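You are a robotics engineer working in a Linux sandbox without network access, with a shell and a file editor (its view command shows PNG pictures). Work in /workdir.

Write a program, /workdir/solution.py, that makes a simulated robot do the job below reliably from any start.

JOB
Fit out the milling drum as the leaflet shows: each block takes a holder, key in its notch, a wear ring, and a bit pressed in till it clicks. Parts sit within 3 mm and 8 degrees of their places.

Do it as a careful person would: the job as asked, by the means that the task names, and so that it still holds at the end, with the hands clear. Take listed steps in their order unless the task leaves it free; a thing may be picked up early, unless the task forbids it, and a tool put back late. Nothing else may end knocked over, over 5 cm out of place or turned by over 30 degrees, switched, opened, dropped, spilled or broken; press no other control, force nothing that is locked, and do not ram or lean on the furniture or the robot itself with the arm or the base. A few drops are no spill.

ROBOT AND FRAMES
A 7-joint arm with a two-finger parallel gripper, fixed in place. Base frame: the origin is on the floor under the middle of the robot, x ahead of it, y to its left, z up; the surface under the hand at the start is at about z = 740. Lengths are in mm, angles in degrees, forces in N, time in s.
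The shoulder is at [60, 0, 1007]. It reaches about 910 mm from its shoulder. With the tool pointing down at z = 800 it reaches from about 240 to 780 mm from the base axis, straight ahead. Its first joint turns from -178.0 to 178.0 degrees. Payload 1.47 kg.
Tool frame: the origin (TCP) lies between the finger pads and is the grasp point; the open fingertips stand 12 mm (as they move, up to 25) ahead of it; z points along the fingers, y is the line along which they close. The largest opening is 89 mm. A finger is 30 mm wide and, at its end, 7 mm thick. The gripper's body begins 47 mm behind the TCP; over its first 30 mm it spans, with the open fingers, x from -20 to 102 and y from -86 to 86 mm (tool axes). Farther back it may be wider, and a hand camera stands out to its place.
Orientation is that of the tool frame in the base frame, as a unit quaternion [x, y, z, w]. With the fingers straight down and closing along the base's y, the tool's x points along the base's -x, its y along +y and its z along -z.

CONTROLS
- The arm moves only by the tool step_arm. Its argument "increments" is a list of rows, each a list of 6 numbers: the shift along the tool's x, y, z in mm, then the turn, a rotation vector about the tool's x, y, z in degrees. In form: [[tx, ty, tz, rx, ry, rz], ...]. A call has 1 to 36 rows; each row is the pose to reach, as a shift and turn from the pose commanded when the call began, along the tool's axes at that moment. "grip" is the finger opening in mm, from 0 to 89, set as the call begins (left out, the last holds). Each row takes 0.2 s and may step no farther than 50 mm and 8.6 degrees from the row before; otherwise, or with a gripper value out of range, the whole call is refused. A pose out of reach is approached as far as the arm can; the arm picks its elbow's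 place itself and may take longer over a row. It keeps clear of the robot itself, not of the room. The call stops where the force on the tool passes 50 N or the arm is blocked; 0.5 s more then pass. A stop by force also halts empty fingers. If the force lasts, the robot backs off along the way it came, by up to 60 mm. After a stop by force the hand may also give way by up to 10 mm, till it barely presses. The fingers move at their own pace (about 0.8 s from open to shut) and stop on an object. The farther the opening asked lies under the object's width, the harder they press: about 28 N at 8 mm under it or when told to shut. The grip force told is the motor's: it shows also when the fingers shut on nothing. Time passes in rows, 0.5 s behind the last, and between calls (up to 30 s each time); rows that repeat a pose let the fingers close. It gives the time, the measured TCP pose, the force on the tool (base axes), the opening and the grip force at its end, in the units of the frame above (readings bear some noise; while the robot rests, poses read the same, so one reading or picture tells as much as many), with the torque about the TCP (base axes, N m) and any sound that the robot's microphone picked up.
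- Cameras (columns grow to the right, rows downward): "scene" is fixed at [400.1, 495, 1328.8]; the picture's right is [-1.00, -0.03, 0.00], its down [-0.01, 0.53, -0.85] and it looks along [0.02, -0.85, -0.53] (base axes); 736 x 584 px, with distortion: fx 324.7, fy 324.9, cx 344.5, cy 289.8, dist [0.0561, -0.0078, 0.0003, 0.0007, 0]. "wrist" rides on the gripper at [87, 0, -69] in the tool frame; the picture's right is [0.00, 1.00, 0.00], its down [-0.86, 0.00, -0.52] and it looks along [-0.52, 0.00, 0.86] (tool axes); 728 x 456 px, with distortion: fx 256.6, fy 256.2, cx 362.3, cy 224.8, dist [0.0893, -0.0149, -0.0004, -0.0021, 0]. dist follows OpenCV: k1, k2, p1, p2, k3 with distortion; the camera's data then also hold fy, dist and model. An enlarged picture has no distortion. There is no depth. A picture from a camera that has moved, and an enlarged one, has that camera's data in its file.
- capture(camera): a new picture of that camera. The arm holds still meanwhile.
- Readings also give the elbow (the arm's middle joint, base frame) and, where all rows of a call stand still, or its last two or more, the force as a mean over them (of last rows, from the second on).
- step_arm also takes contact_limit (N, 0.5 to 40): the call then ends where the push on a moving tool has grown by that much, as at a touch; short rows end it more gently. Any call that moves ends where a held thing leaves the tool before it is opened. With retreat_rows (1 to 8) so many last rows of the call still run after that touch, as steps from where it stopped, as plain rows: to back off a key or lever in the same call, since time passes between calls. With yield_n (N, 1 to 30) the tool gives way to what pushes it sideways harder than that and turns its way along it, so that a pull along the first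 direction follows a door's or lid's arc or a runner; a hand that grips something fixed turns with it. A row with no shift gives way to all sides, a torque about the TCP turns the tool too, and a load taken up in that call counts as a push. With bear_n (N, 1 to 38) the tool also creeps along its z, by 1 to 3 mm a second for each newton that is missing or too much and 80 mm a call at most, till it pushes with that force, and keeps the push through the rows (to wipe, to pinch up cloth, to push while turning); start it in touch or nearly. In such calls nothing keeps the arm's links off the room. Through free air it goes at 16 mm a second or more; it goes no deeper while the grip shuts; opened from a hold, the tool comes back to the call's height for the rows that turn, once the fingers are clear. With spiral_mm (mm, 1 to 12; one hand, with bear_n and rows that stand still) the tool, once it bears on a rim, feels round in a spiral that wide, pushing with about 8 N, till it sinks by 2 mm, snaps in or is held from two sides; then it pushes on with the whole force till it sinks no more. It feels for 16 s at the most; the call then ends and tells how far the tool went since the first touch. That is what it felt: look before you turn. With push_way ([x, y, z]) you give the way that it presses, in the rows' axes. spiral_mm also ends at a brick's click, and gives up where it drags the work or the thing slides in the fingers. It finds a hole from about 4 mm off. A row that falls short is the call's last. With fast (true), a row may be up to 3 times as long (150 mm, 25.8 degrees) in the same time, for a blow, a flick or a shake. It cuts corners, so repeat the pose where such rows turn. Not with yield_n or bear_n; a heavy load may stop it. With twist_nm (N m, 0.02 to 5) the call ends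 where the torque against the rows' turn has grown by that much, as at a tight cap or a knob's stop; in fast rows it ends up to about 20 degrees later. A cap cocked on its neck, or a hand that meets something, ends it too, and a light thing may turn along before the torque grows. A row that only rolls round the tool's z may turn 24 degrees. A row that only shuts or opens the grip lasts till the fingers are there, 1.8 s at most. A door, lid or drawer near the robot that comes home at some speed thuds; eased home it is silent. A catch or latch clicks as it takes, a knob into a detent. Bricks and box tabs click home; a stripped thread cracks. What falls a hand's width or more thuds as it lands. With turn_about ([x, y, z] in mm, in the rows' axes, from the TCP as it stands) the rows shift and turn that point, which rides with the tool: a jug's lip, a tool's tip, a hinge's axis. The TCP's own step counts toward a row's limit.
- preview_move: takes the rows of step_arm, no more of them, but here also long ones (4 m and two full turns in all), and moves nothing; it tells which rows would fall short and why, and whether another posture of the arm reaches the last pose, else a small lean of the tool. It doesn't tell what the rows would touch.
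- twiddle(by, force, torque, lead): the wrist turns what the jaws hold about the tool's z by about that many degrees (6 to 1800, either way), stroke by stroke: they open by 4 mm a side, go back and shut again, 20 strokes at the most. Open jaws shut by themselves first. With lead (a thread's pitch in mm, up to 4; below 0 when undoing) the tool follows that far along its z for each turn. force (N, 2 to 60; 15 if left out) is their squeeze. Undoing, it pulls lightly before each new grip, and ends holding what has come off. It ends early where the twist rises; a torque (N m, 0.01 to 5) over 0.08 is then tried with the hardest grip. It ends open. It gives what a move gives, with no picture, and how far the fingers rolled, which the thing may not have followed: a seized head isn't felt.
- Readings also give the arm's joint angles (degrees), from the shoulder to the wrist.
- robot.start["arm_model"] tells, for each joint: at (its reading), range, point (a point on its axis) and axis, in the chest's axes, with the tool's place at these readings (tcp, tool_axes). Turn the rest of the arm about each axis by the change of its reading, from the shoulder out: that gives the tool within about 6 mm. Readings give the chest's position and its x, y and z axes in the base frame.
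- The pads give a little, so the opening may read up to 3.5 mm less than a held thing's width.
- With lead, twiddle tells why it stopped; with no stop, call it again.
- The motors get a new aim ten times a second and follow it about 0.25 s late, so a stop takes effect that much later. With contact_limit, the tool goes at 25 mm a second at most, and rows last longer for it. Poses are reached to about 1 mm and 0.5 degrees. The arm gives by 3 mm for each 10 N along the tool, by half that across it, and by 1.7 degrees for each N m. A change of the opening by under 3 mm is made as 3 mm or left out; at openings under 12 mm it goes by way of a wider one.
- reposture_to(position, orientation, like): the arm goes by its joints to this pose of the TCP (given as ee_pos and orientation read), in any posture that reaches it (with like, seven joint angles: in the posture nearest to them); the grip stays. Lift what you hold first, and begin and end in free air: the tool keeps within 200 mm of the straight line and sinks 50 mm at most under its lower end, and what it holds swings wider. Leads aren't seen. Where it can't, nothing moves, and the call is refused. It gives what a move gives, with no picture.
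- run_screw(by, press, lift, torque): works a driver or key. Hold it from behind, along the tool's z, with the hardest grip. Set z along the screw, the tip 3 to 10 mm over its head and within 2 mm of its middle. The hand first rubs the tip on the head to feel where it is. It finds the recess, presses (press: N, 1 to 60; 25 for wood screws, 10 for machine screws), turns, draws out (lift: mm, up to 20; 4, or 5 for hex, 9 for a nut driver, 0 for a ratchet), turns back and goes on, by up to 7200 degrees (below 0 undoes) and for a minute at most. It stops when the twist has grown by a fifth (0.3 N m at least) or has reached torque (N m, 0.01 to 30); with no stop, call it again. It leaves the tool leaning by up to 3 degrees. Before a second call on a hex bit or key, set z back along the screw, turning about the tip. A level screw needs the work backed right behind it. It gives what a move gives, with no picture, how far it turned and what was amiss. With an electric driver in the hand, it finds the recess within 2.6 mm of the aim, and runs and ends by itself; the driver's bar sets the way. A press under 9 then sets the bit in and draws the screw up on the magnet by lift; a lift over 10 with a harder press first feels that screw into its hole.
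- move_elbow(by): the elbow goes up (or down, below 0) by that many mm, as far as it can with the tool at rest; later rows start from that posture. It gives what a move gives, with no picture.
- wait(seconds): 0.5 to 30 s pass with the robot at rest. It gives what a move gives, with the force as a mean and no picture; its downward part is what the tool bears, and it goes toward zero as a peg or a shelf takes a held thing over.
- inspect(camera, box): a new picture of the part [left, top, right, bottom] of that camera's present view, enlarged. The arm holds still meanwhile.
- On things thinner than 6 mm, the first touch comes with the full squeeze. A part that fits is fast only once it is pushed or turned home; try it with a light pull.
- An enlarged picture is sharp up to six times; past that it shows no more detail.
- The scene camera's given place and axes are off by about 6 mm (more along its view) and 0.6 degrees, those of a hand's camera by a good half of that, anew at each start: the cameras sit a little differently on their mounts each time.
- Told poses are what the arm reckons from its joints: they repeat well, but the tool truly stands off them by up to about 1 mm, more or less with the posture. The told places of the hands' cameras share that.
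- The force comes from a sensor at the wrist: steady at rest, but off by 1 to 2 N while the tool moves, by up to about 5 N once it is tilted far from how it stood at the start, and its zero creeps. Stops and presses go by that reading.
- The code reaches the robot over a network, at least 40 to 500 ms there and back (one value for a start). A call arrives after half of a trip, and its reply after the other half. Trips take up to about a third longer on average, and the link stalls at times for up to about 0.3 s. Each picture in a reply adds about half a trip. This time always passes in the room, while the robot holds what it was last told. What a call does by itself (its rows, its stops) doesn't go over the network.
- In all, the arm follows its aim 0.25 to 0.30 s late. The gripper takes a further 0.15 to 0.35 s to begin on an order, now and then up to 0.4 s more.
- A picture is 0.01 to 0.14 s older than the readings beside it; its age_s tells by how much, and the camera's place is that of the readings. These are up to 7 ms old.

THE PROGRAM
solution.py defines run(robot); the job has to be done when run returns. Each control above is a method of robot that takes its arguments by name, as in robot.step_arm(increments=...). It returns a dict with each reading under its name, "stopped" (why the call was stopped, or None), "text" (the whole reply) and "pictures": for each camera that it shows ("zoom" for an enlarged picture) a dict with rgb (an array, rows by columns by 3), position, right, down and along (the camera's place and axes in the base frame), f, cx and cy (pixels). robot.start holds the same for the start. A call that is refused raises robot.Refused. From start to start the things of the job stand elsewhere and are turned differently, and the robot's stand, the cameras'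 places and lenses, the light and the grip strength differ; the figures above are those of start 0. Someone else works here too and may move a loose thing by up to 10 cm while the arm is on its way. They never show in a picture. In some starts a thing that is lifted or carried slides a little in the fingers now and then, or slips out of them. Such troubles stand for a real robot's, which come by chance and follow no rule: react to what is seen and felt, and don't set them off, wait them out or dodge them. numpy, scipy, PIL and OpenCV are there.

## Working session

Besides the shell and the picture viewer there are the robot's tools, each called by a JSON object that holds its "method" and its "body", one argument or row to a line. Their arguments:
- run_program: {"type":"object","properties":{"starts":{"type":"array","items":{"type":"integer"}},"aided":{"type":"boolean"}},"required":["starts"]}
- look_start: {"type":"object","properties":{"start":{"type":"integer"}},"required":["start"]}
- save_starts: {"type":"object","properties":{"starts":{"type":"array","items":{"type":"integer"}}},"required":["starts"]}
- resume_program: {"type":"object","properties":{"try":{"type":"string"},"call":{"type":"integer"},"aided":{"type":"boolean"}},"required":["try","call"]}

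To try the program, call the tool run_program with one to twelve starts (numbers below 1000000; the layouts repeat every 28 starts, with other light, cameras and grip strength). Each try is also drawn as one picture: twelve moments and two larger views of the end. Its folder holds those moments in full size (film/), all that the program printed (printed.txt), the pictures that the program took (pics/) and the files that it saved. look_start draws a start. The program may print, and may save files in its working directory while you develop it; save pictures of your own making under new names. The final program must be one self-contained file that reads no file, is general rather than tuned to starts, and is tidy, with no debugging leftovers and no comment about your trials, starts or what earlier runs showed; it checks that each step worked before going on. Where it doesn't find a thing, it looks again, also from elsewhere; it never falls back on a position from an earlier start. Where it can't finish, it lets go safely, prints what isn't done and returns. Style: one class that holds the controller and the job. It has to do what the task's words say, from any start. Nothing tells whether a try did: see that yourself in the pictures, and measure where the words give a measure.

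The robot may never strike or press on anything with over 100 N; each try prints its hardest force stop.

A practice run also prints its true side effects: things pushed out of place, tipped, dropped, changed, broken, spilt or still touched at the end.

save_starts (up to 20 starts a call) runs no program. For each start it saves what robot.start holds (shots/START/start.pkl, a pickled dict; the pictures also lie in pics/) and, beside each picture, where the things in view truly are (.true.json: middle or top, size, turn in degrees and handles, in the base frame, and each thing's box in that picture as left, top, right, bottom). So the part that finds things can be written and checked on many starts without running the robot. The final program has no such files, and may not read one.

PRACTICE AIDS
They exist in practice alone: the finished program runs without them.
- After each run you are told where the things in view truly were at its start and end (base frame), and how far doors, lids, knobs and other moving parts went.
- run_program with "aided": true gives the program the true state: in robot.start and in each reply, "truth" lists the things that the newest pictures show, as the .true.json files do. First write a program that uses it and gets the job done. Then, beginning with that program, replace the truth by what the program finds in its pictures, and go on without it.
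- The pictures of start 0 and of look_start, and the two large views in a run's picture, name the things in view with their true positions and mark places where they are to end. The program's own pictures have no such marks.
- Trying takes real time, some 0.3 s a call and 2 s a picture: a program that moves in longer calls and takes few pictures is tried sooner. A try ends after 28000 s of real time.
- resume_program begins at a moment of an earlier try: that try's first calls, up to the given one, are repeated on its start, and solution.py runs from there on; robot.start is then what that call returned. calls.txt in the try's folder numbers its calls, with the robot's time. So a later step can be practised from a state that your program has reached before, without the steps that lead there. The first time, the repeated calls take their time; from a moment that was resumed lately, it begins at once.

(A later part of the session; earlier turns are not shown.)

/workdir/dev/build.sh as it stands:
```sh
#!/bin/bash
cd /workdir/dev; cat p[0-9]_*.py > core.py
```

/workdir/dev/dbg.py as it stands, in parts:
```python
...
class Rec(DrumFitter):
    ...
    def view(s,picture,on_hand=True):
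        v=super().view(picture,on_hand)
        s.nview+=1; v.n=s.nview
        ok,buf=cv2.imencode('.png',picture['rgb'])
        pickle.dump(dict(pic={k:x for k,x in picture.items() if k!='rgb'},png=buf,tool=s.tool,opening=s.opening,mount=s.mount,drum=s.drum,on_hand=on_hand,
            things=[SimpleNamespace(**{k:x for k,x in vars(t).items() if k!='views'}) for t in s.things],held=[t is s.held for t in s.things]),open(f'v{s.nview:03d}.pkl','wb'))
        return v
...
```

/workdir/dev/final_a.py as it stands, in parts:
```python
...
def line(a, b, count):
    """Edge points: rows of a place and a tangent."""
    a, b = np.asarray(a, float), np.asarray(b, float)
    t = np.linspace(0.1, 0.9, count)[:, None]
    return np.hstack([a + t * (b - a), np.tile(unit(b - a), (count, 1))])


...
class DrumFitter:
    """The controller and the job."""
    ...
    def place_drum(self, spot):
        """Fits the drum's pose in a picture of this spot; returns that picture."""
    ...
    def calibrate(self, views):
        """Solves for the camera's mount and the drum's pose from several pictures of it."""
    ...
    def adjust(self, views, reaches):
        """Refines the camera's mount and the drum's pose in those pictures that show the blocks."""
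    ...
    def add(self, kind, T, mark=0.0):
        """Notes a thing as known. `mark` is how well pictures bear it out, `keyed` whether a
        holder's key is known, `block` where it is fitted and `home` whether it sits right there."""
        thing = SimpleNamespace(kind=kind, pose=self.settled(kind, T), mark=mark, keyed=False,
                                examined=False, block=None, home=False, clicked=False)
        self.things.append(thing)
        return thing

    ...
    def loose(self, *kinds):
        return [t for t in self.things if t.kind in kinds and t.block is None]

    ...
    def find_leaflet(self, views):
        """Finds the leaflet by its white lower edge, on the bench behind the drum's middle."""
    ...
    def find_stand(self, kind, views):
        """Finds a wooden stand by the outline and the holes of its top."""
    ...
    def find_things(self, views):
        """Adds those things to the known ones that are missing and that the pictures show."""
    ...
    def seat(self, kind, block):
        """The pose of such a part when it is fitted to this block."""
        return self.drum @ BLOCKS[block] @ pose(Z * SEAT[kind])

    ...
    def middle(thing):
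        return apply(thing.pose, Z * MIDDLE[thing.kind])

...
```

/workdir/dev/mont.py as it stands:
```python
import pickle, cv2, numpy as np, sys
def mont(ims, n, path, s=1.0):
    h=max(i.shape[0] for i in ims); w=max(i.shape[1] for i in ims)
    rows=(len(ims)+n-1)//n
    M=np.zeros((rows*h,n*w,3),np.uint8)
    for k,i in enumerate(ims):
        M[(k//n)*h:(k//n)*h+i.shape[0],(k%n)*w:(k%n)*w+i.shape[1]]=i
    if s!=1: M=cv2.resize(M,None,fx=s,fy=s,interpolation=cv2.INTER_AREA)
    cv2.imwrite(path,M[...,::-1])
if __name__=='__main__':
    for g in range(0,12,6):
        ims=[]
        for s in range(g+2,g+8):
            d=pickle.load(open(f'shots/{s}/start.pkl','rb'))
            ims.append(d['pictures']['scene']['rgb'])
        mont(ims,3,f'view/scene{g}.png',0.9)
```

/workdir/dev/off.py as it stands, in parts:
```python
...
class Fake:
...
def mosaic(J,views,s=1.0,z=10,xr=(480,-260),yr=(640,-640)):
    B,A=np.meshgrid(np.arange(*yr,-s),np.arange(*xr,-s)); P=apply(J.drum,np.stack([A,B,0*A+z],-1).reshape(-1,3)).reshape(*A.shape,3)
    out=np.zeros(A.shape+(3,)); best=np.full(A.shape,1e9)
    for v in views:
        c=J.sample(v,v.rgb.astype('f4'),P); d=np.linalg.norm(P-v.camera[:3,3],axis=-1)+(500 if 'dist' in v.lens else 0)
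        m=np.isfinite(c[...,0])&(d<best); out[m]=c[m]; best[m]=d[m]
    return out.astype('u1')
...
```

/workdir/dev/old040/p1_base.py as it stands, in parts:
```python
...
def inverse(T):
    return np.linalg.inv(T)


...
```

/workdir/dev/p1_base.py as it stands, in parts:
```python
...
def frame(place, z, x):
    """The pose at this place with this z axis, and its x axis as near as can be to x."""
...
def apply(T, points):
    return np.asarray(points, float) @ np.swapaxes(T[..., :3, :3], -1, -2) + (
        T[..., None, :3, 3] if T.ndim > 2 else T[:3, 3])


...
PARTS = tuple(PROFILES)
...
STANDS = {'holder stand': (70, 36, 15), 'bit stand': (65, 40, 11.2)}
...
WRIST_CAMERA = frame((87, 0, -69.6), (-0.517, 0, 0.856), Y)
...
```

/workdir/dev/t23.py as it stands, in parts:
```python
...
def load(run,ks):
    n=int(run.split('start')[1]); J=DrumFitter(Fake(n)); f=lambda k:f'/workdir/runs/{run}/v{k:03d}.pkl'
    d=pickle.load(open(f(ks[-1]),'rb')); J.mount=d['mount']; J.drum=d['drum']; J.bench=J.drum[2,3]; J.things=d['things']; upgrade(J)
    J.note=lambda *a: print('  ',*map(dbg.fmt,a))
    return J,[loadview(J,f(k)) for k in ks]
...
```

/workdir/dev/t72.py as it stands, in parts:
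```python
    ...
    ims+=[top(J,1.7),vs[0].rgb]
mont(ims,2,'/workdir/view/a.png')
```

```bash
cd /workdir; cat dev/dbg.py | head -120; cat dev/t23.py; cat dev/off.py | head -60; ls runs | tr '\n' ' ' | tail -c 1500; df -h . | tail -1
```

```text
import sys, pickle, time, os, copy
sys.path.insert(0,'/workdir/dev')
from core import *
np.set_printoptions(suppress=True,precision=2,linewidth=170)
class Count:
    def __init__(s,r,n=0): s.r=r; s.start=r.start; s.Refused=r.Refused; s.n=n
    def __getattr__(s,k):
        f=getattr(s.r,k)
        def g(**a):
            s.n+=1; return f(**a)
        return g
def fmt(x):
    if isinstance(x,np.ndarray) and x.shape==(4,4): return f'{x[:3,3].round(1)}{turn_of(x).round(1)}'
    if isinstance(x,(float,np.floating)): return f'{x:.2f}'
    if isinstance(x,SimpleNamespace):
        d=-x.grip[2,:3]; t=x.thing
        return f"{x.act} {t.kind} at {t.pose[:3,3].round()} tilt {angle(t.pose[:3,2],Z):.0f} cost {x.cost:.1f} pitch {np.degrees(np.arctan2(d[0],d[2])):.0f} "+(f"w{x.width:.0f} goal {x.goal[:3,3].round()} {x.goal[2,2]:.1f}" if x.act not in('shove','roll','tow') else f"{(x.way*x.length).round()}")
    return str(x)[:60]
class Rec(DrumFitter):
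    nview=0; quiet=('try',)
    def __init__(s,robot,state=None):
        if state is None: super().__init__(Count(robot))
        else:
            s.__dict__.update(pickle.load(open(state,'rb'))); s.robot=Count(robot,s.calls); s.read(robot.start)
    def checkpoint(s,tag=''):
        s.calls=s.robot.n; d={k:v for k,v in s.__dict__.items() if k not in('robot','reply')}
        s.log(f'== state {s.calls} {tag} t={s.reply["t"]:.0f}')
    def note(s,*a):
        s.log(f'[{s.robot.n} v{s.nview}]',*map(fmt,a))
    def log(s,*a):
        with open('log.txt','a') as f: print(*a,file=f)
    def recover(s,t):
        s.log(f'[{s.robot.n} v{s.nview}] !!!',t,apply(inverse(s.drum),s.tool[:3,3]).round()); super().recover(t)
    def read(s,r):
        if r.get('heard') and hasattr(s,'drum'): s.log(f'[{s.robot.n}] heard',r['heard'])
        if r.get('stopped') and 'as much as was asked' not in r['stopped']: s.log(f'[{s.robot.n}] STOP',r['stopped'][:110])
        return super().read(r)
    def show(s,v,P):
        im=getattr(v,'drawn',None)
        if im is None: im=v.drawn=v.rgb.copy()
        for u in s.pixels(v.camera,v.lens,P[:,:3]):
            if abs(u).max()<2000: cv2.circle(im,(int(u[0]*16),int(u[1]*16)),16,(255,0,255),-1,cv2.LINE_AA,4)
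        cv2.imwrite(f'show{v.n:03d}.png',im[...,::-1])
    def view(s,picture,on_hand=True):
        v=super().view(picture,on_hand)
        s.nview+=1; v.n=s.nview
        ok,buf=cv2.imencode('.png',picture['rgb'])
        pickle.dump(dict(pic={k:x for k,x in picture.items() if k!='rgb'},png=buf,tool=s.tool,opening=s.opening,mount=s.mount,drum=s.drum,on_hand=on_hand,
            things=[SimpleNamespace(**{k:x for k,x in vars(t).items() if k!='views'}) for t in s.things],held=[t is s.held for t in s.things]),open(f'v{s.nview:03d}.pkl','wb'))
        return v
    def take_stock(s):
        if s.drum is None: super().take_stock()
    def route(s,goal,like,floor):
        way=super().route(goal,like,floor)
        if way is None: pickle.dump((goal,like,floor,{k:v for k,v in s.__dict__.items() if k not in('robot','reply')}),open(f'noway{s.robot.n:03d}.pkl','wb'))
        return way
def resumed(robot,run,k):
    d=pickle.load(open(f'/workdir/runs/{run}/v{k:03d}.pkl','rb')); n=int(run.split('start')[1])
    first=pickle.load(open(f'/workdir/shots/{n if os.path.exists(f"/workdir/shots/{n}") else n%28}/start.pkl','rb'))
    now=robot.start
    class R:
        start=dict(first,**{a:b for a,b in now.items() if a!='pictures'}); Refused=robot.Refused
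        def __getattr__(s,k): return getattr(robot,k)
    J=Rec(R()); J.mount=d['mount']; J.drum=d['drum']; J.bench=J.drum[2,3]; J.things=d['things']
    J.held=next((t for t,h in zip(J.things,d['held']) if h),None)
    return J
class Drop(Rec):
    """recovery test: opens the fingers part of the way through some carries"""
    armed=False; left=5
    def take(s,plan):
        if not hasattr(s,'rng'): s.rng=np.random.default_rng(int(abs(s.drum[:3,3].sum())*1000))
        super().take(plan); s.armed=s.left>0 and s.rng.random()<0.33
    def swing(s,joints):
        if s.held is None or not s.armed: return super().swing(joints)
        s.armed=False; s.left-=1
        path=s.forward(np.linspace(s.joints,joints,13)[1:])[0]; k=s.rng.integers(0,7)
        if k: s.follow(path[:k])
        thing,s.held=s.held,None
        s.follow(path[k:k+4],grip=float(min(89,s.opening+8)))
        thing.pose=s.tool@thing.in_hand
        raise Lost(f'the {thing.kind} slipped out (test)',thing)
from off import *
import dbg
def load(run,ks):
    n=int(run.split('start')[1]); J=DrumFitter(Fake(n)); f=lambda k:f'/workdir/runs/{run}/v{k:03d}.pkl'
    d=pickle.load(open(f(ks[-1]),'rb')); J.mount=d['mount']; J.drum=d['drum']; J.bench=J.drum[2,3]; J.things=d['things']; upgrade(J)
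    J.note=lambda *a: print('  ',*map(dbg.fmt,a))
    return J,[loadview(J,f(k)) for k in ks]
def show(J):
    for t in J.things: print(t.kind,t.block,J.middle(t).round() if t.kind in PARTS else t.pose[:3,3].round(),round(angle(t.pose[:3,2],Z)))
if __name__=='__main__':
    J,vs=load('024_start6',range(278,288))
    J.forget(*J.loose(*SHAPES)); J.forget(J.fitted('ring',0),J.fitted('ring',3))
    old=J.try_part
    def tp(kind,starts,views):
        print(kind,apply(starts[0],Z*MIDDLE[kind]).round(),len(J.nearest_views(views,apply(starts[0],Z*MIDDLE[kind]))),end=''); return old(kind,starts,views)
    J.try_part=tp
    t=time.time(); J.find_things(vs); print(time.time()-t); show(J)
import pickle, json, sys, time, glob
sys.path.insert(0,'/workdir/dev')
from core import *
from mont import mont
np.set_printoptions(suppress=True,precision=2,linewidth=170)
class Fake:
    class Refused(Exception): pass
    def __init__(s,n): s.start=pickle.load(open(f'/workdir/shots/{n%28}/start.pkl','rb'))
def truth(n):
    T={}
    for c in ['scene','wrist']:
        for t in json.load(open(f'/workdir/shots/{n%28}/pics/000_{c}.true.json'))['things']:
            T[(t['name'],tuple(t['centre']))]=t
    return list(T.values())
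def dots(J,v,P,im=None,col=(255,0,255),r=10):
    im=v.rgb.copy() if im is None else im
    for u in J.pixels(v.camera,v.lens,P[:,:3]):
        if abs(u).max()<2000: cv2.circle(im,(int(u[0]*16),int(u[1]*16)),r,col,-1,cv2.LINE_AA,4)
    return im
def loadview(J,path):
    d=pickle.load(open(path,'rb')); pic=dict(d['pic'],rgb=cv2.imdecode(d['png'],1))
    J.tool=d['tool']; J.opening=d['opening']; v=J.view(pic,d['on_hand']); v.d=d; return v
def survey(n):
    D=[d for d in sorted(glob.glob(f'/workdir/runs/01[0-3]_start{n}')) if len(glob.glob(d+'/v*.pkl'))>8][-1]
    F=sorted(glob.glob(D+'/v*.pkl')); J=DrumFitter(Fake(n)); d=pickle.load(open(F[-1],'rb')); J.mount=d['mount']; J.drum=d['drum']; J.bench=J.drum[2,3]
    vs=[loadview(J,f) for f in F[1:]]
    J.raw=[v for v in vs if 'dist' in v.lens]; vs=[v for v in vs if 'dist' not in v.lens]
    J.calib=vs[:-5]; J.row=vs[-5:]; return J
def mosaic(J,views,s=1.0,z=10,xr=(480,-260),yr=(640,-640)):
    B,A=np.meshgrid(np.arange(*yr,-s),np.arange(*xr,-s)); P=apply(J.drum,np.stack([A,B,0*A+z],-1).reshape(-1,3)).reshape(*A.shape,3)
    out=np.zeros(A.shape+(3,)); best=np.full(A.shape,1e9)
    for v in views:
        c=J.sample(v,v.rgb.astype('f4'),P); d=np.linalg.norm(P-v.camera[:3,3],axis=-1)+(500 if 'dist' in v.lens else 0)
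        m=np.isfinite(c[...,0])&(d<best); out[m]=c[m]; best[m]=d[m]
    return out.astype('u1')
def record(n):
    D=[d for d in sorted(glob.glob(f'/workdir/runs/*_start{n}')) if glob.glob(d+'/rec.pkl')][-1]
    rec=pickle.load(open(D+'/rec.pkl','rb')); J=DrumFitter(Fake(n)); f=lambda k:f'{D}/v{k:03d}.pkl'
    d=pickle.load(open(f(rec['row'][-1]),'rb')); J.mount=d['mount']; J.drum=d['drum']; J.bench=J.drum[2,3]
    J.calib=[loadview(J,f(k)) for k in rec['calib']]; J.row=[loadview(J,f(k)) for k in rec['row']]
    J.close=[(T,[loadview(J,f(k)) for k in ks]) for T,ks in rec['close']]; J.raw=[]
    return J
def scene(n):
    import os
    J=record(n); f=f'/workdir/dev/cache/{n}.pkl'
    if os.path.exists(f): J.things=pickle.load(open(f,'rb'))
    else:
        J.find_things(J.row+J.calib[1:]); os.makedirs('/workdir/dev/cache',exist_ok=True); pickle.dump(J.things,open(f,'wb'))
    return J
def state(run,call):
    n=int(run.split('start')[1]); J=DrumFitter(Fake(n)); J.__dict__.update(pickle.load(open(f'/workdir/runs/{run}/state{call:03d}.pkl','rb'))); return upgrade(J)
def upgrade(J):
    for t in J.things:
        if not hasattr(t,'mark'): t.mark=1.0
    return J
5_start36 025_start40 025_start41 025_start43 025_start45 025_start47 026_start41 026_start47 027_start21 027_start22 027_start23 027_start24 027_start25 027_start26 027_start38 027_start61 027_start64 027_start68 027_start71 027_start73 029_start22 030_start22 031_start21 032_start21 033_start23 034_start26 035_start68 035_start74 035_start75 035_start76 035_start77 035_start78 035_start79 035_start80 035_start81 035_start82 035_start911 035_start915 036_start80 036_start83 036_start84 036_start85 036_start86 036_start87 036_start88 036_start89 036_start90 036_start91 036_start92 036_start93 037_start100 037_start101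 037_start102 037_start103 037_start83 037_start91 037_start94 037_start95 037_start96 037_start97 037_start98 037_start99 038_start104 038_start105 038_start106 038_start107 038_start108 038_start109 038_start110 038_start111 039_start104 039_start105 039_start106 039_start108 039_start109 039_start110 039_start112 039_start113 039_start114 039_start115 039_start116 039_start99 040_start104 040_start106 040_start109 040_start110 040_start113 040_start117 040_start118 040_start119 040_start120 040_start121 040_start122 040_start99 041_start117 042_start122 043_start123 043_start124 043_start125 043_start126 043_start127 043_start128 043_start129 043_start130 043_start131 043_start132 043_start133 043_start134 044_start135 044_start136 044_start137 044_start138 044_start139 044_start140 044_start141 044_start142 044_start143 044_start144 044_start145 044_start146 /dev/vda        252G   17G   65G  21% /
```

```bash
cd /workdir/dev; cat > t80.py <<'E'
"""bench ends from the scene+survey pictures of several layouts"""
from t23 import *
import os
rows=[]
for run in sys.argv[1:]:
    J,vs=load(run,range(7,18))
    m=mosaic(J,vs,3.0,0,(480,-300),(900,-900)).copy()
    for y in (-700,-650,650,700): cv2.line(m,(int((900-y)/3),0),(int((900-y)/3),40),(255,0,255),1)
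    cv2.line(m,(0,int((480+220)/3)),(40,int((480+220)/3)),(255,0,255),1)
    cv2.putText(m,f"{run} L{int(run.split('start')[1])%28}",(200,15),0,0.5,(255,255,0),1)
    rows.append(m)
im=np.vstack([np.hstack(rows[i:i+2]) for i in range(0,len(rows),2)])
cv2.imwrite('/workdir/view/a.png',im[...,::-1])
E
python3 t80.py 040_start118 043_start123 043_start124 043_start125 043_start126 043_start127 043_start128 043_start129
```

```text
(no output)
```

View /workdir/view/a.png

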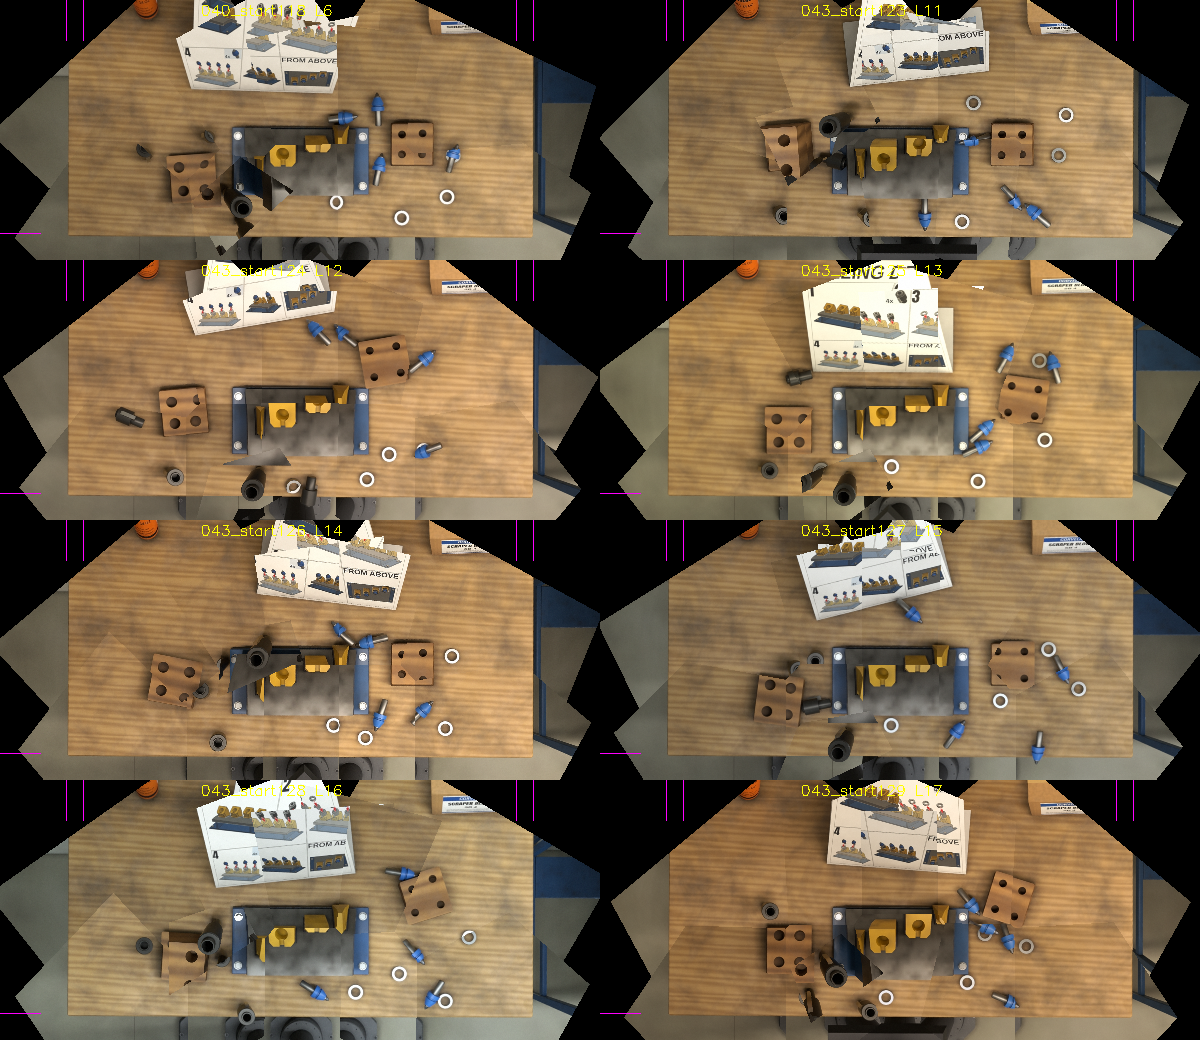

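```bash
cd /workdir/dev; cat ../runs/044_start146/pics/005_zoom.json; echo; ls ../runs/044_start146/pics/*.png | tail -60 | xargs -n1 basename | tr '\n' ' '; grep -n "BENCH_Y\|BENCH_X" p[0-9]_*.py; cat ed.py; cat t25.py
```

```text
{"position": [321.0, 463.9, 1229.8], "right": [0.8703, -0.4924, 0.0002], "down": [-0.4756, -0.8405, 0.2598], "along": [-0.1278, -0.2261, -0.9657], "f": 433.4, "cx": 363.4, "cy": 360.2, "age_s": 0.048}
788_zoom.png 790_zoom.png 792_zoom.png 794_zoom.png 796_zoom.png 798_zoom.png 800_zoom.png 802_zoom.png 804_zoom.png 806_zoom.png 808_zoom.png 810_zoom.png 812_zoom.png 814_zoom.png 816_zoom.png 818_zoom.png 820_zoom.png 822_zoom.png 824_zoom.png 826_zoom.png 828_zoom.png 830_zoom.png 833_zoom.png 835_zoom.png 837_zoom.png 839_zoom.png 841_zoom.png 843_zoom.png 845_zoom.png 847_zoom.png 849_zoom.png 851_zoom.png 853_zoom.png 855_zoom.png 857_zoom.png 859_zoom.png 861_zoom.png 863_zoom.png 865_zoom.png 867_zoom.png 869_zoom.png 871_zoom.png 873_zoom.png 875_zoom.png 877_zoom.png 879_zoom.png 882_zoom.png 884_zoom.png 886_zoom.png 888_zoom.png 890_zoom.png 892_zoom.png 894_zoom.png 896_zoom.png 898_zoom.png 900_zoom.png 902_zoom.png 906_zoom.png 910_zoom.png 913_zoom.png p1_base.py:200:BENCH_X, BENCH_Y = (-220, 365), (-650, 650)
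p4_move.py:24:        return (points - self.drum[:3, 3]) @ self.drum[:3, 0] - BENCH_X[0]
p5_find.py:62:        z, x, y = np.meshgrid(heights, np.arange(BENCH_X[0] - 50, BENCH_X[1], pitch),
p5_find.py:63:                              np.arange(*BENCH_Y, pitch), indexing='ij')
p5_find.py:86:        inside = (x > BENCH_X[0] + 4) & (x < BENCH_X[1]) & (y > BENCH_Y[0]) & (y < BENCH_Y[1])
p5_find.py:151:            match[self.inland(plane) < -BENCH_X[0]] = 0
def sub(f,a,b):
    s=open(f).read(); assert s.count(a)>=1,(f,a); open(f,'w').write(s.replace(a,b,1))
def between(f,a,b,new):
    s=open(f).read(); i=s.index(a); j=s.index(b,i); open(f,'w').write(s[:i]+new+s[j:])
"""regression of the finder on the first surveys of recorded runs"""
from t23 import *
import re
for run in sys.argv[1:]:
    k=int(re.search(r'v(\d+)\] found',open(f'/workdir/runs/{run}/log.txt').read())[1])
    J,vs=load(run,range(3,k+1)); old=pickle.load(open(f'/workdir/runs/{run}/v{k+1:03d}.pkl','rb'))['things']; J.things=[]
    log=[]; J.note=lambda *a: log.append(a)
    t=time.time(); J.find_things(vs[-10:]+vs[:-10]); J.suspect_rings(vs); t=time.time()-t
    out=[]
    for o in old:
        if o.kind in PARTS:
            n=min([t for t in J.things if t.kind==o.kind],key=lambda t:np.linalg.norm(J.middle(t)-J.middle(o)))
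            if np.linalg.norm(J.middle(n)-J.middle(o))>3 or angle(n.pose[:3,2],o.pose[:3,2])>10: out.append((o.kind,J.middle(o).round(),J.middle(n).round()))
    print(run,f'{t:.0f}s',len(log),[J.missing(k) for k in PARTS],'min marks',[round(min(t.mark for t in J.things if t.kind==k),2) for k in PARTS],out,
          flush=True)
```

```bash
cd /workdir/dev; mkdir -p old044; cp p[0-9]_*.py old044/; cat > t81.py <<'E'
"""loads views from the pics of a final-file run"""
from off import *
import dbg
def pic(run,k):
    f=f'/workdir/runs/{run}/pics/{k:03d}_zoom'; d=json.load(open(f+'.json')); d['rgb']=cv2.imread(f+'.png')[...,::-1].copy(); return d
def pview(J,run,k,opening=89):
    d=pic(run,k); J.tool=frame(d['position'],d['along'],d['right'])@inverse(WRIST_CAMERA); J.opening=opening; return J.view(d)
def numbers(run): return sorted(int(f.split('/')[-1][:-9]) for f in glob.glob(f'/workdir/runs/{run}/pics/*_zoom.png'))
def boot(run):
    J=DrumFitter(Fake(int(run.split('start')[1]))); ks=numbers(run); J.note=lambda *a: print('  ',*map(dbg.fmt,a))
    v=pview(J,run,ks[0]); J.overhead=lambda s:v; J.place_drum(None); del J.overhead
    vs=[v]+[pview(J,run,k) for k in ks[1:5]]; J.calibrate(vs); vs=vs[1:]+[pview(J,run,k) for k in ks[5:15]]
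    J.adjust(vs,(5,4,3,2,1.5,1,1)); return J,vs,ks
if __name__=='__main__':
    run='044_start146'; J,vs,ks=boot(run); print(J.drum[:3,3],apply(inverse(J.drum),[730,-89,759]))
    J.find_leaflet(vs); [J.find_stand(k,vs) for k in STANDS]
    for b in range(4):
        for kind in PARTS:
            if (kind,b)!=('bit',3): t=J.add(kind,J.seat(kind,b),1.0); t.block=b; t.home=True
    V=[pview(J,run,k) for k in ks if 882<=k<=902][:10]
    J.find_things(V)
    for t in J.loose(*PARTS): print(t.kind,J.middle(t),t.mark)
    cv2.imwrite('/workdir/view/a.png',mosaic(J,V,1.5,0,(480,-300),(900,-900))[...,::-1])
E
python3 t81.py; sed -i 's/(-220, 365), (-650, 650)/(-220, 365), (-700, 700)/' p1_base.py; ./build.sh; python3 t81.py
```

```text
[311.74 451.67 738.98] [ -88.76 -677.78   20.03]
[311.74 451.67 738.98] [ -88.76 -677.78   20.03]
   try bit 0.66 [727. -96. 757.]
bit [727.27 -96.43 758.21] 0.6553839405328706
```

View /workdir/view/a.png

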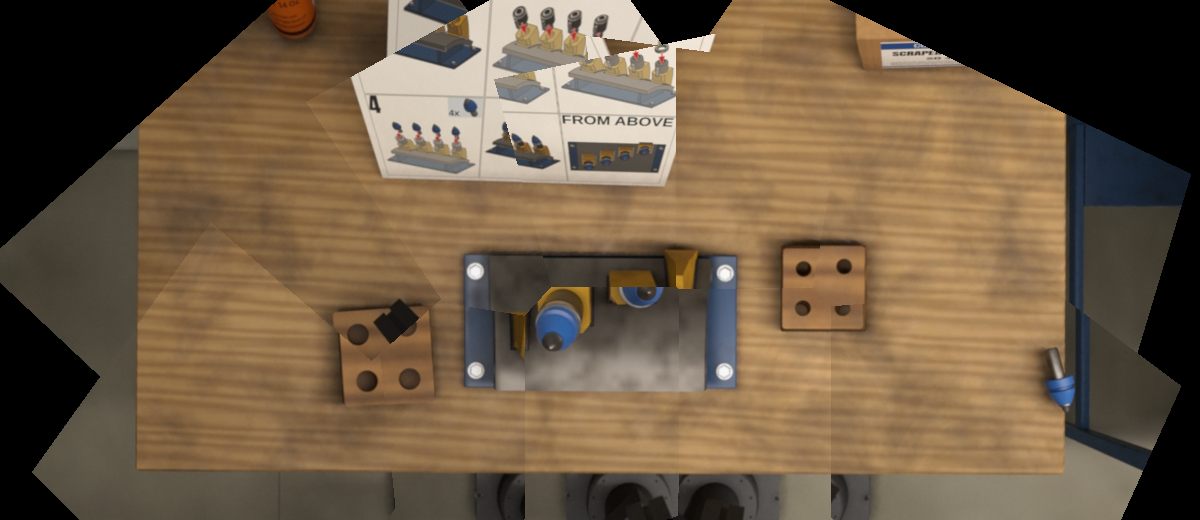

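```bash
cd /workdir; sed -n 1440,1790p solution.py
```

```text
                and gap(above, placed(t.pose, SHAPES[t.kind])).min() < -3]

    def shank_picks(self, thing, T, solids):
        """Like picks, for the grips on a part's shank."""
        poses, widths, costs = shank_grips(thing.kind, heading(T[2, :3]))
        head = placed(T, SHAPES[thing.kind][1:] + SHAPES['key'] * thing.keyed)
        return poses, widths, costs + self.rate_grips(T @ poses, widths, solids + head)

    def picks(self, thing, at=None, ignored=(), under=()):
        """The grips on a part, with what it costs to take it by each where it lies."""
        T, solids = thing.pose if at is None else at, self.obstacles(thing, *ignored)
        first_roll = heading(T[2, :3]) if abs(T[2, 2]) < 0.9 else 0
        for between in (0, 5, 10):
            poses, widths, costs = grips(thing.kind, first_roll + between)
            if at is None and self.lying_on(thing, (*ignored, *under)):
                return poses, widths, costs + np.inf
            tools = T @ poses
            costs = costs + self.rate_grips(tools, widths, solids) + 1.5 * np.abs(tools[..., 2, 1])
            if costs.min() < np.inf:
                return poses, widths, costs
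        # A holder is too heavy to be lifted by its shank.
        return self.shank_picks(thing, T, solids) if thing.kind == 'bit' else (poses, widths, costs)

    def fittings(self, thing, block, poses, widths):
        """For each of these grips, the cheapest pose of the part in its seat, and its cost."""
        seat = self.seat(thing.kind, block)
        seats = seat @ spin(Z, [0] if thing.kind == 'holder' else np.arange(0, 360, 15))
        short = overhang(thing.kind, poses)
        tools = pose(np.outer(short, seat[:3, 2]))[:, None] @ seats @ poses[:, None]
        costs = self.rate(tools, widths[:, None] + 8, seat[:3, 2], self.obstacles(thing))
        return seats[costs.argmin(1)], costs.min(1) + np.where(short < RETAINED, short / 6, np.inf)

    def direct_plan(self, thing, block, picks):
        """The cheapest way to take a part and fit it with one grip. There is none for a holder
        whose key stayed hidden: it has to be put into the open first."""
        poses, widths, costs = picks
        if thing.kind == 'holder':
            chosen = np.isfinite(costs) & (thing.keyed or not thing.examined)
        else:
            chosen = np.isfinite(costs) & (np.arange(costs.shape[1]) == costs.argmin(1)[:, None])
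        if not chosen.any():
            return NO_PLAN
        seats, more = self.fittings(thing, block, poses[chosen], widths[chosen])
        best = np.argmin(costs[chosen] + more)
        return SimpleNamespace(cost=(costs[chosen] + more)[best], grip=poses[chosen][best],
                               width=widths[chosen][best], goal=seats[best], thing=thing, act='fit')

    def free_spots(self, thing, count=10):
        """Open places on the bench within easy reach, with a cost for each."""
        spots = self.grid(20, [0])[0].reshape(-1, 3).astype(float)
        edge = self.inland(spots)
        room = np.min([gap(spots + Z * z, self.obstacles(thing), 120) for z in (5, 35)], 0)
        distance = norm((spots - self.shoulder)[:, :2], axis=1)
        costs = ((120 - room) / 25 + np.maximum(0, 150 - edge) / 40 + np.abs(distance - 450) / 120
                 + norm(spots - thing.pose[:3, 3], axis=1) / 170)
        costs[(edge < 70) | (room < 45)] = np.inf
        found = []
        while len(found) < count and np.isfinite(costs.min()):
            found.append((spots[costs.argmin()], costs.min()))
            costs[norm(spots - found[-1][0], axis=1) < 90] = np.inf
        return found

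    def rests(self, thing, spot, grip):
        """The poses in which a part held by this grip can be put down there, with their costs."""
        bearings = heading(spot - self.shoulder) + np.arange(0, 360, 30)
        found = [(pose(spot, Z * bearing), 6.0 * (thing.kind == 'bit')) for bearing in bearings]
        if thing.kind != 'ring':
            hand_up = spin(Z, -heading(-grip[:3, 2])) @ pose(-Z * MIDDLE[thing.kind])
            body = np.vstack([SURFACE[thing.kind]] + [KEY] * thing.keyed)
            for bearing in bearings[3:10]:
                T = frame(spot, level(bearing), Z) @ hand_up
                lowest = apply(T, body)[:, 2].min()
                found.append((pose(Z * (self.bench - lowest)) @ T, 3.0 * (thing.kind == 'holder')
                              + angle(level(bearing), self.shoulder - spot) / 90))
        return found

    def regrip_plan(self, thing, block, picks):
        """The cheapest way to put a part down in the open, so that it can be fitted from there."""
        poses, widths, costs = picks
        chosen = [(k, costs[k].argmin()) for k in np.argsort(costs.min(1))[:14]
                  if costs[k].min() < np.inf]
        options = [SimpleNamespace(cost=costs[k] + spot_cost + rest_cost, act='shift', thing=thing,
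                                   grip=poses[k], width=widths[k], goal=T)
                   for spot, spot_cost in self.free_spots(thing) for k in chosen
                   for T, rest_cost in self.rests(thing, spot, poses[k])]
        if not options:
            return NO_PLAN
        goals = np.array([option.goal for option in options])
        costs = [option.cost for option in options] + self.rate_grips(
            goals @ [option.grip for option in options], [option.width for option in options],
            self.obstacles(thing))
        best, ranks = NO_PLAN, costs.copy()
        for _ in range(12):
            k = ranks.argmin()
            if ranks[k] + 2 >= best.cost:
                break
            onward = 0 if block is None else min(
                15, self.direct_plan(thing, block, self.picks(thing, goals[k])).cost)
            options[k].cost = costs[k] + onward
            best = min(best, options[k], key=lambda option: option.cost)
            apart = np.abs(goals - goals[k])[:, :3, 2:].max((1, 2))
            ranks += np.where(apart < 0.1, np.inf, (apart < 90) * onward / 10)
        return best

    def put_down_plan(self):
        """The cheapest way to be rid of the held part, as it now sits in the fingers."""
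        thing = self.held
        thing.pose = self.tool @ thing.in_hand
        pick = inverse(thing.in_hand), self.opening, 0.0
        return self.regrip_plan(thing, None, [np.array([[value]]) for value in pick])

    def nudge(self, act, tools, solids, ways, lengths=SHOVES, strokes=SHOVES + 5, unsure=0):
        """A way to move a part with the shut fingers: their poses and the costs of these, the
        directions, how far part and fingers go, and how far the part may stray."""
        costs = self.rate(tools, 0, Z, solids) + angle(tools[:, :3, 2], -Z) / 30 + unsure
        return SimpleNamespace(act=act, tools=tools, costs=costs, width=0, ways=ways,
                               lengths=lengths, strokes=strokes, stray=25 * np.min(unsure))

    def hooking(self, ring):
        """The ways to shove a ring with a corner of the shut fingers, dipped 6 mm into its hole."""
        tilt, bearing, roll = box((18, 28, 40), range(0, 360, 30), range(0, 360, 30)).T
        turns = pose(turn=level(bearing) * tilt[:, None]) @ spin(Z, roll) @ spin(Y, 180)
        tips = apply(turns, skin(box((-15.5, 15.5), (-7.5, 7.5), fingertip(0) - np.r_[12, 0]), 1.5))
        lowest = tips[..., 2].min(1, keepdims=True)
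        dipped = np.where((tips[..., 2] < lowest + 6)[..., None], tips[..., :2], np.nan)
        centre = (np.nanmin(dipped, 1) + np.nanmax(dipped, 1)) / 2
        fits = np.nanmax(norm(dipped - centre[:, None], axis=2), 1) < 12.5
        tools = pose(self.middle(ring) - Z - np.c_[centre, lowest]) @ turns
        return [self.nudge('shove', tools[fits], self.obstacles(ring), COMPASS)]

    def rolling(self, bit):
        """The ways to roll a lying bit aside, with an edge of the shut fingertips on its collar."""
        top, side = apply(bit.pose, 50 * Z) + 21 * Z, unit(np.cross(Z, bit.pose[:3, 2]))
        leans = np.arange(-40, 41, 10)
        local = spin(Z, [[0], [180]]) @ spin(X, leans) @ pose(
            -7.5 * np.outer(np.sign(leans), Y) - Z * fingertip(0))
        return [self.nudge('roll', frame(top - lead * way, -Z, way) @ local.reshape(-1, 4, 4),
                           self.obstacles(), [way], [lead + 12], [2 * lead + 24])
                for way in (side, -side) for lead in (12, 6, 0)]

    def pushing(self, thing):
        """The ways to push a lying part with the shut fingers, lengthwise or sideways."""
        T, is_bit = thing.pose, thing.kind == 'bit'
        radius, shank = PROFILES[thing.kind][0][-1]
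        length, axis = PROFILES[thing.kind][-1][-1][1], unit(T[:3, 2] * (1, 1, 0))
        own = placed(T, SHAPES[thing.kind] + SHAPES['key'] * thing.keyed)
        fingers = np.vstack([skin(c, 6) for c, _ in hand_pieces(0)[:8:4]])
        leans = np.arange(-36, 37, 12)
        aside, roll, *lean = np.array(list(product((-6, 0, 6), range(0, 360, 30), leans, leans))).T
        local = (pose(np.outer(aside, Y), np.c_[lean[0], lean[1], 0 * roll]) @ spin(Z, roll)
                 @ pose(-Z * fingertip(0)))
        backs, out = np.arange(10, 70, 4), (T[:3, 3] - self.shoulder) * (1, 1, 0)
        down = unit(out) * np.clip((norm(out) - 650) / 200, 0, 1) - Z
        # Where along the part, how far over its axis, at what angle to it, and how unsure that is.
        touches = [(0, -6, 0, 0), (shank, radius + 2.5, 0, 1), (length, -4, 180, 6 * is_bit)] + [
            (along, up, turn, unsure + 3 * is_bit) for turn in (90, -90)
            for along, up, unsure in ((50, -10, 2), (10, -5, 4), (length - 8, -4, 4))]
        hand, found = hand_points(0, 3), []
        for along, up, turn, unsure in touches:
            spot, way = apply(T, Z * along) + Z * up, level(heading(axis) + turn)
            tools = frame(spot, down, way) @ local
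            tools = pose(np.outer(spot[2] - apply(tools, fingers)[..., 2].min(1), Z)) @ tools
            fine = self.room(pose(-14 * way) @ tools, hand, self.obstacles(thing), 5) > -2
            if fine.any():
                path = pose(-np.outer(backs, way))[:, None] @ tools[fine]
                clear = gap(apply(path, fingers), own, 5).min(-1) > 4
                starts = path[clear.argmax(0), np.arange(fine.sum())]
                bites = gap(apply(pose(15 * way) @ starts, fingers), own, 5).min(-1) < -3
                costs = (unsure + np.abs(aside) / 10 + 1.5 * (roll % 90 > 0))[fine]
                ways = level(heading(way) + np.r_[-1, 0, 1] * (15 if turn % 180 else 5))
                found.append(self.nudge('shove', starts, self.obstacles(), ways,
                                        unsure=np.where(bites, costs, np.inf)))
        return found

    def towing(self, thing):
        """The ways to pull a lying part along by its shank."""
        poses, widths, costs = self.shank_picks(thing, thing.pose, self.obstacles(thing))
        return [SimpleNamespace(act='tow', tools=thing.pose @ poses.reshape(-1, 4, 4), ways=COMPASS,
                                costs=costs.ravel() - 4, width=widths.max(), lengths=SHOVES,
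                                strokes=SHOVES, stray=0)]

    def nudges(self, thing):
        """The ways to move a ring or a lying part without lifting it."""
        lying = abs(thing.pose[2, 2]) < 0.8
        if self.lying_on(thing) or lying == (thing.kind == 'ring'):
            return []
        if thing.kind == 'ring':
            return self.hooking(thing)
        rolls = thing.kind == 'bit' and abs(thing.pose[2, 2]) < 0.2
        return self.pushing(thing) + self.towing(thing) + (self.rolling(thing) if rolls else [])

    def tightness(self, spot, solids):
        """How hemmed in or out of the way this spot is for the hand."""
        reach = norm((spot - self.shoulder)[:2])
        return ((90 - gap(spot + np.outer((0, 40, 80), Z), solids, 90)).mean() / 12
                + max(0, reach - 700, 300 - reach) / 30)

    def shove_plan(self, thing):
        """The cheapest way to shove, roll or tow a part out of a tight spot."""
        T, solids = thing.pose, self.obstacles(thing)
        body = apply(T, np.vstack([SURFACE[thing.kind], EDGES[thing.kind][:, :3]]))
        options = []
        for nudge in self.nudges(thing):
            few = [k for k in np.argsort(nudge.costs)[:150] if nudge.costs[k] < np.inf]
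            tools, opening = nudge.tools[few], nudge.width and nudge.width + 8
            hand = hand_points(opening, 2)
            for way in nudge.ways if few else ():
                least, outward = 10, way @ self.drum[:3, 0] < 0.2
                for length, stroke in zip(nudge.lengths, nudge.strokes):
                    path = pose(np.outer((stroke - 12, stroke), way))[:, None] @ tools
                    least = np.minimum(least, self.room(path, hand, solids, 10).min(0))
                    swept = body + np.linspace(0, length, 12)[:, None, None] * way
                    room, spot = gap(swept, solids, 10).min(1), self.middle(thing) + way * length
                    if (least.max() < 1 or room.min() < min(room[0], 0) - 2
                            or self.inland(spot) < 45 + nudge.stray * outward):
                        break
                    costs = nudge.costs[few] + np.where(least > 1, (10 - least) / 5, np.inf)
                    top = np.argsort(costs)[:12]
                    costs = costs[top] + self.rate(path[-1, top], opening, Z, solids) / 2
                    options.append(SimpleNamespace(
                        cost=costs.min() + length / 45 + self.tightness(spot, solids), thing=thing,
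                        act=nudge.act, way=way, length=length, stroke=stroke, width=nudge.width,
                        grip=inverse(T) @ tools[top[costs.argmin()]]))
        best, at_present = NO_PLAN, self.tightness(self.middle(thing), solids)
        for option in sorted(options, key=lambda o: o.cost)[:40]:
            if option.cost < best.cost:
                shift = option.way * option.length
                easier = self.tightness(self.middle(thing) + shift, solids) < at_present - 0.3
                onward = self.picks(thing, pose(shift) @ T)[2].min()
                option.cost += min(12, onward) if easier else onward
                best = min(best, option, key=lambda o: o.cost)
        return best

    def clearing_plan(self, thing, *waiting):
        """A plan that takes a loose part away from one that it keeps the fingers from."""
        def distance(other):
            return gap(apply(thing.pose, SURFACE[thing.kind]),
                       placed(other.pose, SHAPES[other.kind]), 90).min()

        near = sorted((t for t in self.loose(*PARTS) if distance(t) < 80
                       and not any(t is other for other in (thing, *waiting))), key=distance)
        blocking = self.lying_on(thing, waiting) or [
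            t for t in near if np.isfinite(self.picks(thing, ignored=[t])[2]).any()] or near
        for other in blocking:
            plan = self.regrip_plan(other, None, self.picks(other, under=(thing, *waiting)))
            if plan.cost == np.inf:
                plan = self.shove_plan(other)
            if plan.cost == np.inf and len(waiting) < 2:
                plan = self.clearing_plan(other, thing, *waiting)
            if plan.cost < np.inf:
                return plan
        return NO_PLAN

    def choose(self, kind, block):
        """The next thing to do so that this block gets a part of this kind."""
        parts = sorted(self.loose(kind), key=lambda t: (
            not t.examined, norm(t.pose[:3, 3] - self.seat(kind, block)[:3, 3])))
        picks, plans = [], []
        for thing in parts:
            picks.append(self.picks(thing))
            plans.append(self.direct_plan(thing, block, picks[-1]))
            if plans[-1].cost < 2.5 + thing.examined:
                return plans[-1]
        if cheapest(plans).cost > 7:
            plans += [self.regrip_plan(thing, block, p) for thing, p in zip(parts, picks)]
        if cheapest(plans).cost == np.inf:
            plans = [*map(self.shove_plan, parts), *map(self.clearing_plan, parts)]
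        if cheapest(plans).cost < np.inf:
            return cheapest(plans)
        if parts[-1].examined:
            raise Lost(f'found no way to take a {kind}', parts[0])
        return SimpleNamespace(act='look', thing=parts[-1])

    # ------------------------------------------------------------ looking at one part

    @staticmethod
    def middle(thing):
        return apply(thing.pose, Z * MIDDLE[thing.kind])

    def refit(self, thing, views, reaches=(4, 3, 2, 1.5, 1), stiffness=0.0):
        """Refines a part's pose in these pictures; returns how well they bear it out."""
        model = self.model(thing.kind, self.middle(thing), thing, keyed=thing.keyed)
        stiffness = stiffness + np.r_[np.zeros(5), not thing.keyed]
        T = self.fit(thing.pose, model, views, reaches, stiffness)
        mark = self.agreement(T, model, views)
        if mark > SURE:
            thing.pose = self.settled(thing.kind, T)
        return mark

    def examine(self, thing):
        """Looks closely at a loose part for its exact pose, and for a holder's key."""
        kind, spot = thing.kind, self.middle(thing)
        on_rim = kind == 'ring' and thing.pose[2, 2] < 0.8
        views = self.close_look(spot, 3 if kind == 'holder' else 2,
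                                facing=thing.pose[:3, 2] if on_rim else None)
        thing.keyed = False
        if self.refit(thing, views) < GOOD:
            model = self.model(kind, spot, thing)
            T, mark = (self.any_ring(spot, model, views) if kind == 'ring'
                       else self.second_thoughts(kind, thing.pose, model, views))
            showing = sum(self.agreement(T, model, [view]) > FAINT for view in views)
            if mark < SURE or showing < 2 or self.clashes(kind, T, thing):
                self.refuted[kind].append(spot)
                raise Lost(f"the {kind} isn't where it was", thing)
            thing.pose = self.settled(kind, T)
        thing.examined, thing.mark = True, 1.0
        if kind == 'holder':
            self.examine_key(thing, views)

    def examine_key(self, thing, views):
        """Looks at a holder from the side where its key seems to be, till that is beyond doubt."""
        for _ in range(3):
            self.find_key(thing, views)
            guess = thing.pose[:3, 0]
            views += self.close_look(self.middle(thing), 1, facing=guess + 0.5 * Z)
            if self.refit(thing, views[-1:], (1,), 1e3) < FAINT:
                raise Lost("the holder isn't where it was", thing)
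            lead = self.find_key(thing, views)
            if lead > 5 and angle(guess, thing.pose[:3, 0]) < 45:
                thing.keyed = True
                self.refit(thing, views, (2, 1.5, 1, 1))
                return
        raise Trouble("the holder's key doesn't show")

    def look_in_hand(self, view):
        """Measures how the part sits in the fingers; returns how far it has slid or turned."""
        thing = self.held
        T = self.tool @ thing.in_hand
        closing = self.tool[:3, :3] @ (0.01, 1, 0)
        start = frame(apply(T, Z * MIDDLE[thing.kind]), T[:3, 2], np.cross(closing, T[:3, 2]))
        inner = inverse(start) @ T
        whole = self.model(thing.kind, start[:3, 3], thing, keyed=thing.keyed)

        def model(F, view):
            return whole(F @ inner, view)

        reaches, stiffness = (3, 2, 1.5, 1, 0.7, 0.7), [0.1, 0.3, 0.1, 3, 0.05, 0.3]
        starts = start @ pose(np.outer((0, -5, 5), Z))
        F, mark = self.best_fit(starts, model, [view], reaches, stiffness)
        for pitches in (np.arange(-30, 31, 10), np.outer(np.arange(40, 131, 10), (1, -1)).ravel()):
            if mark < GOOD + 0.05:
                starts = [pose(self.tool[:3, :3] @ (x, 0, z)) @ start @ spin(Y, pitch)
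                          for x, z, pitch in box(range(-12, 13, 6), range(-6, 19, 6), pitches)]
                other = self.best_fit(starts, model, [view], (4,) + reaches, stiffness)
                F, mark = max((F, mark), other, key=lambda found: found[1])
        slide = inverse(start) @ F
        if mark < SURE + 0.08:
            raise Trouble(f"couldn't make out the {thing.kind} in the fingers")
        thing.in_hand = inverse(self.tool) @ F @ inner
        return max(norm(slide[:3, 3]), norm(turn_of(slide)))
```

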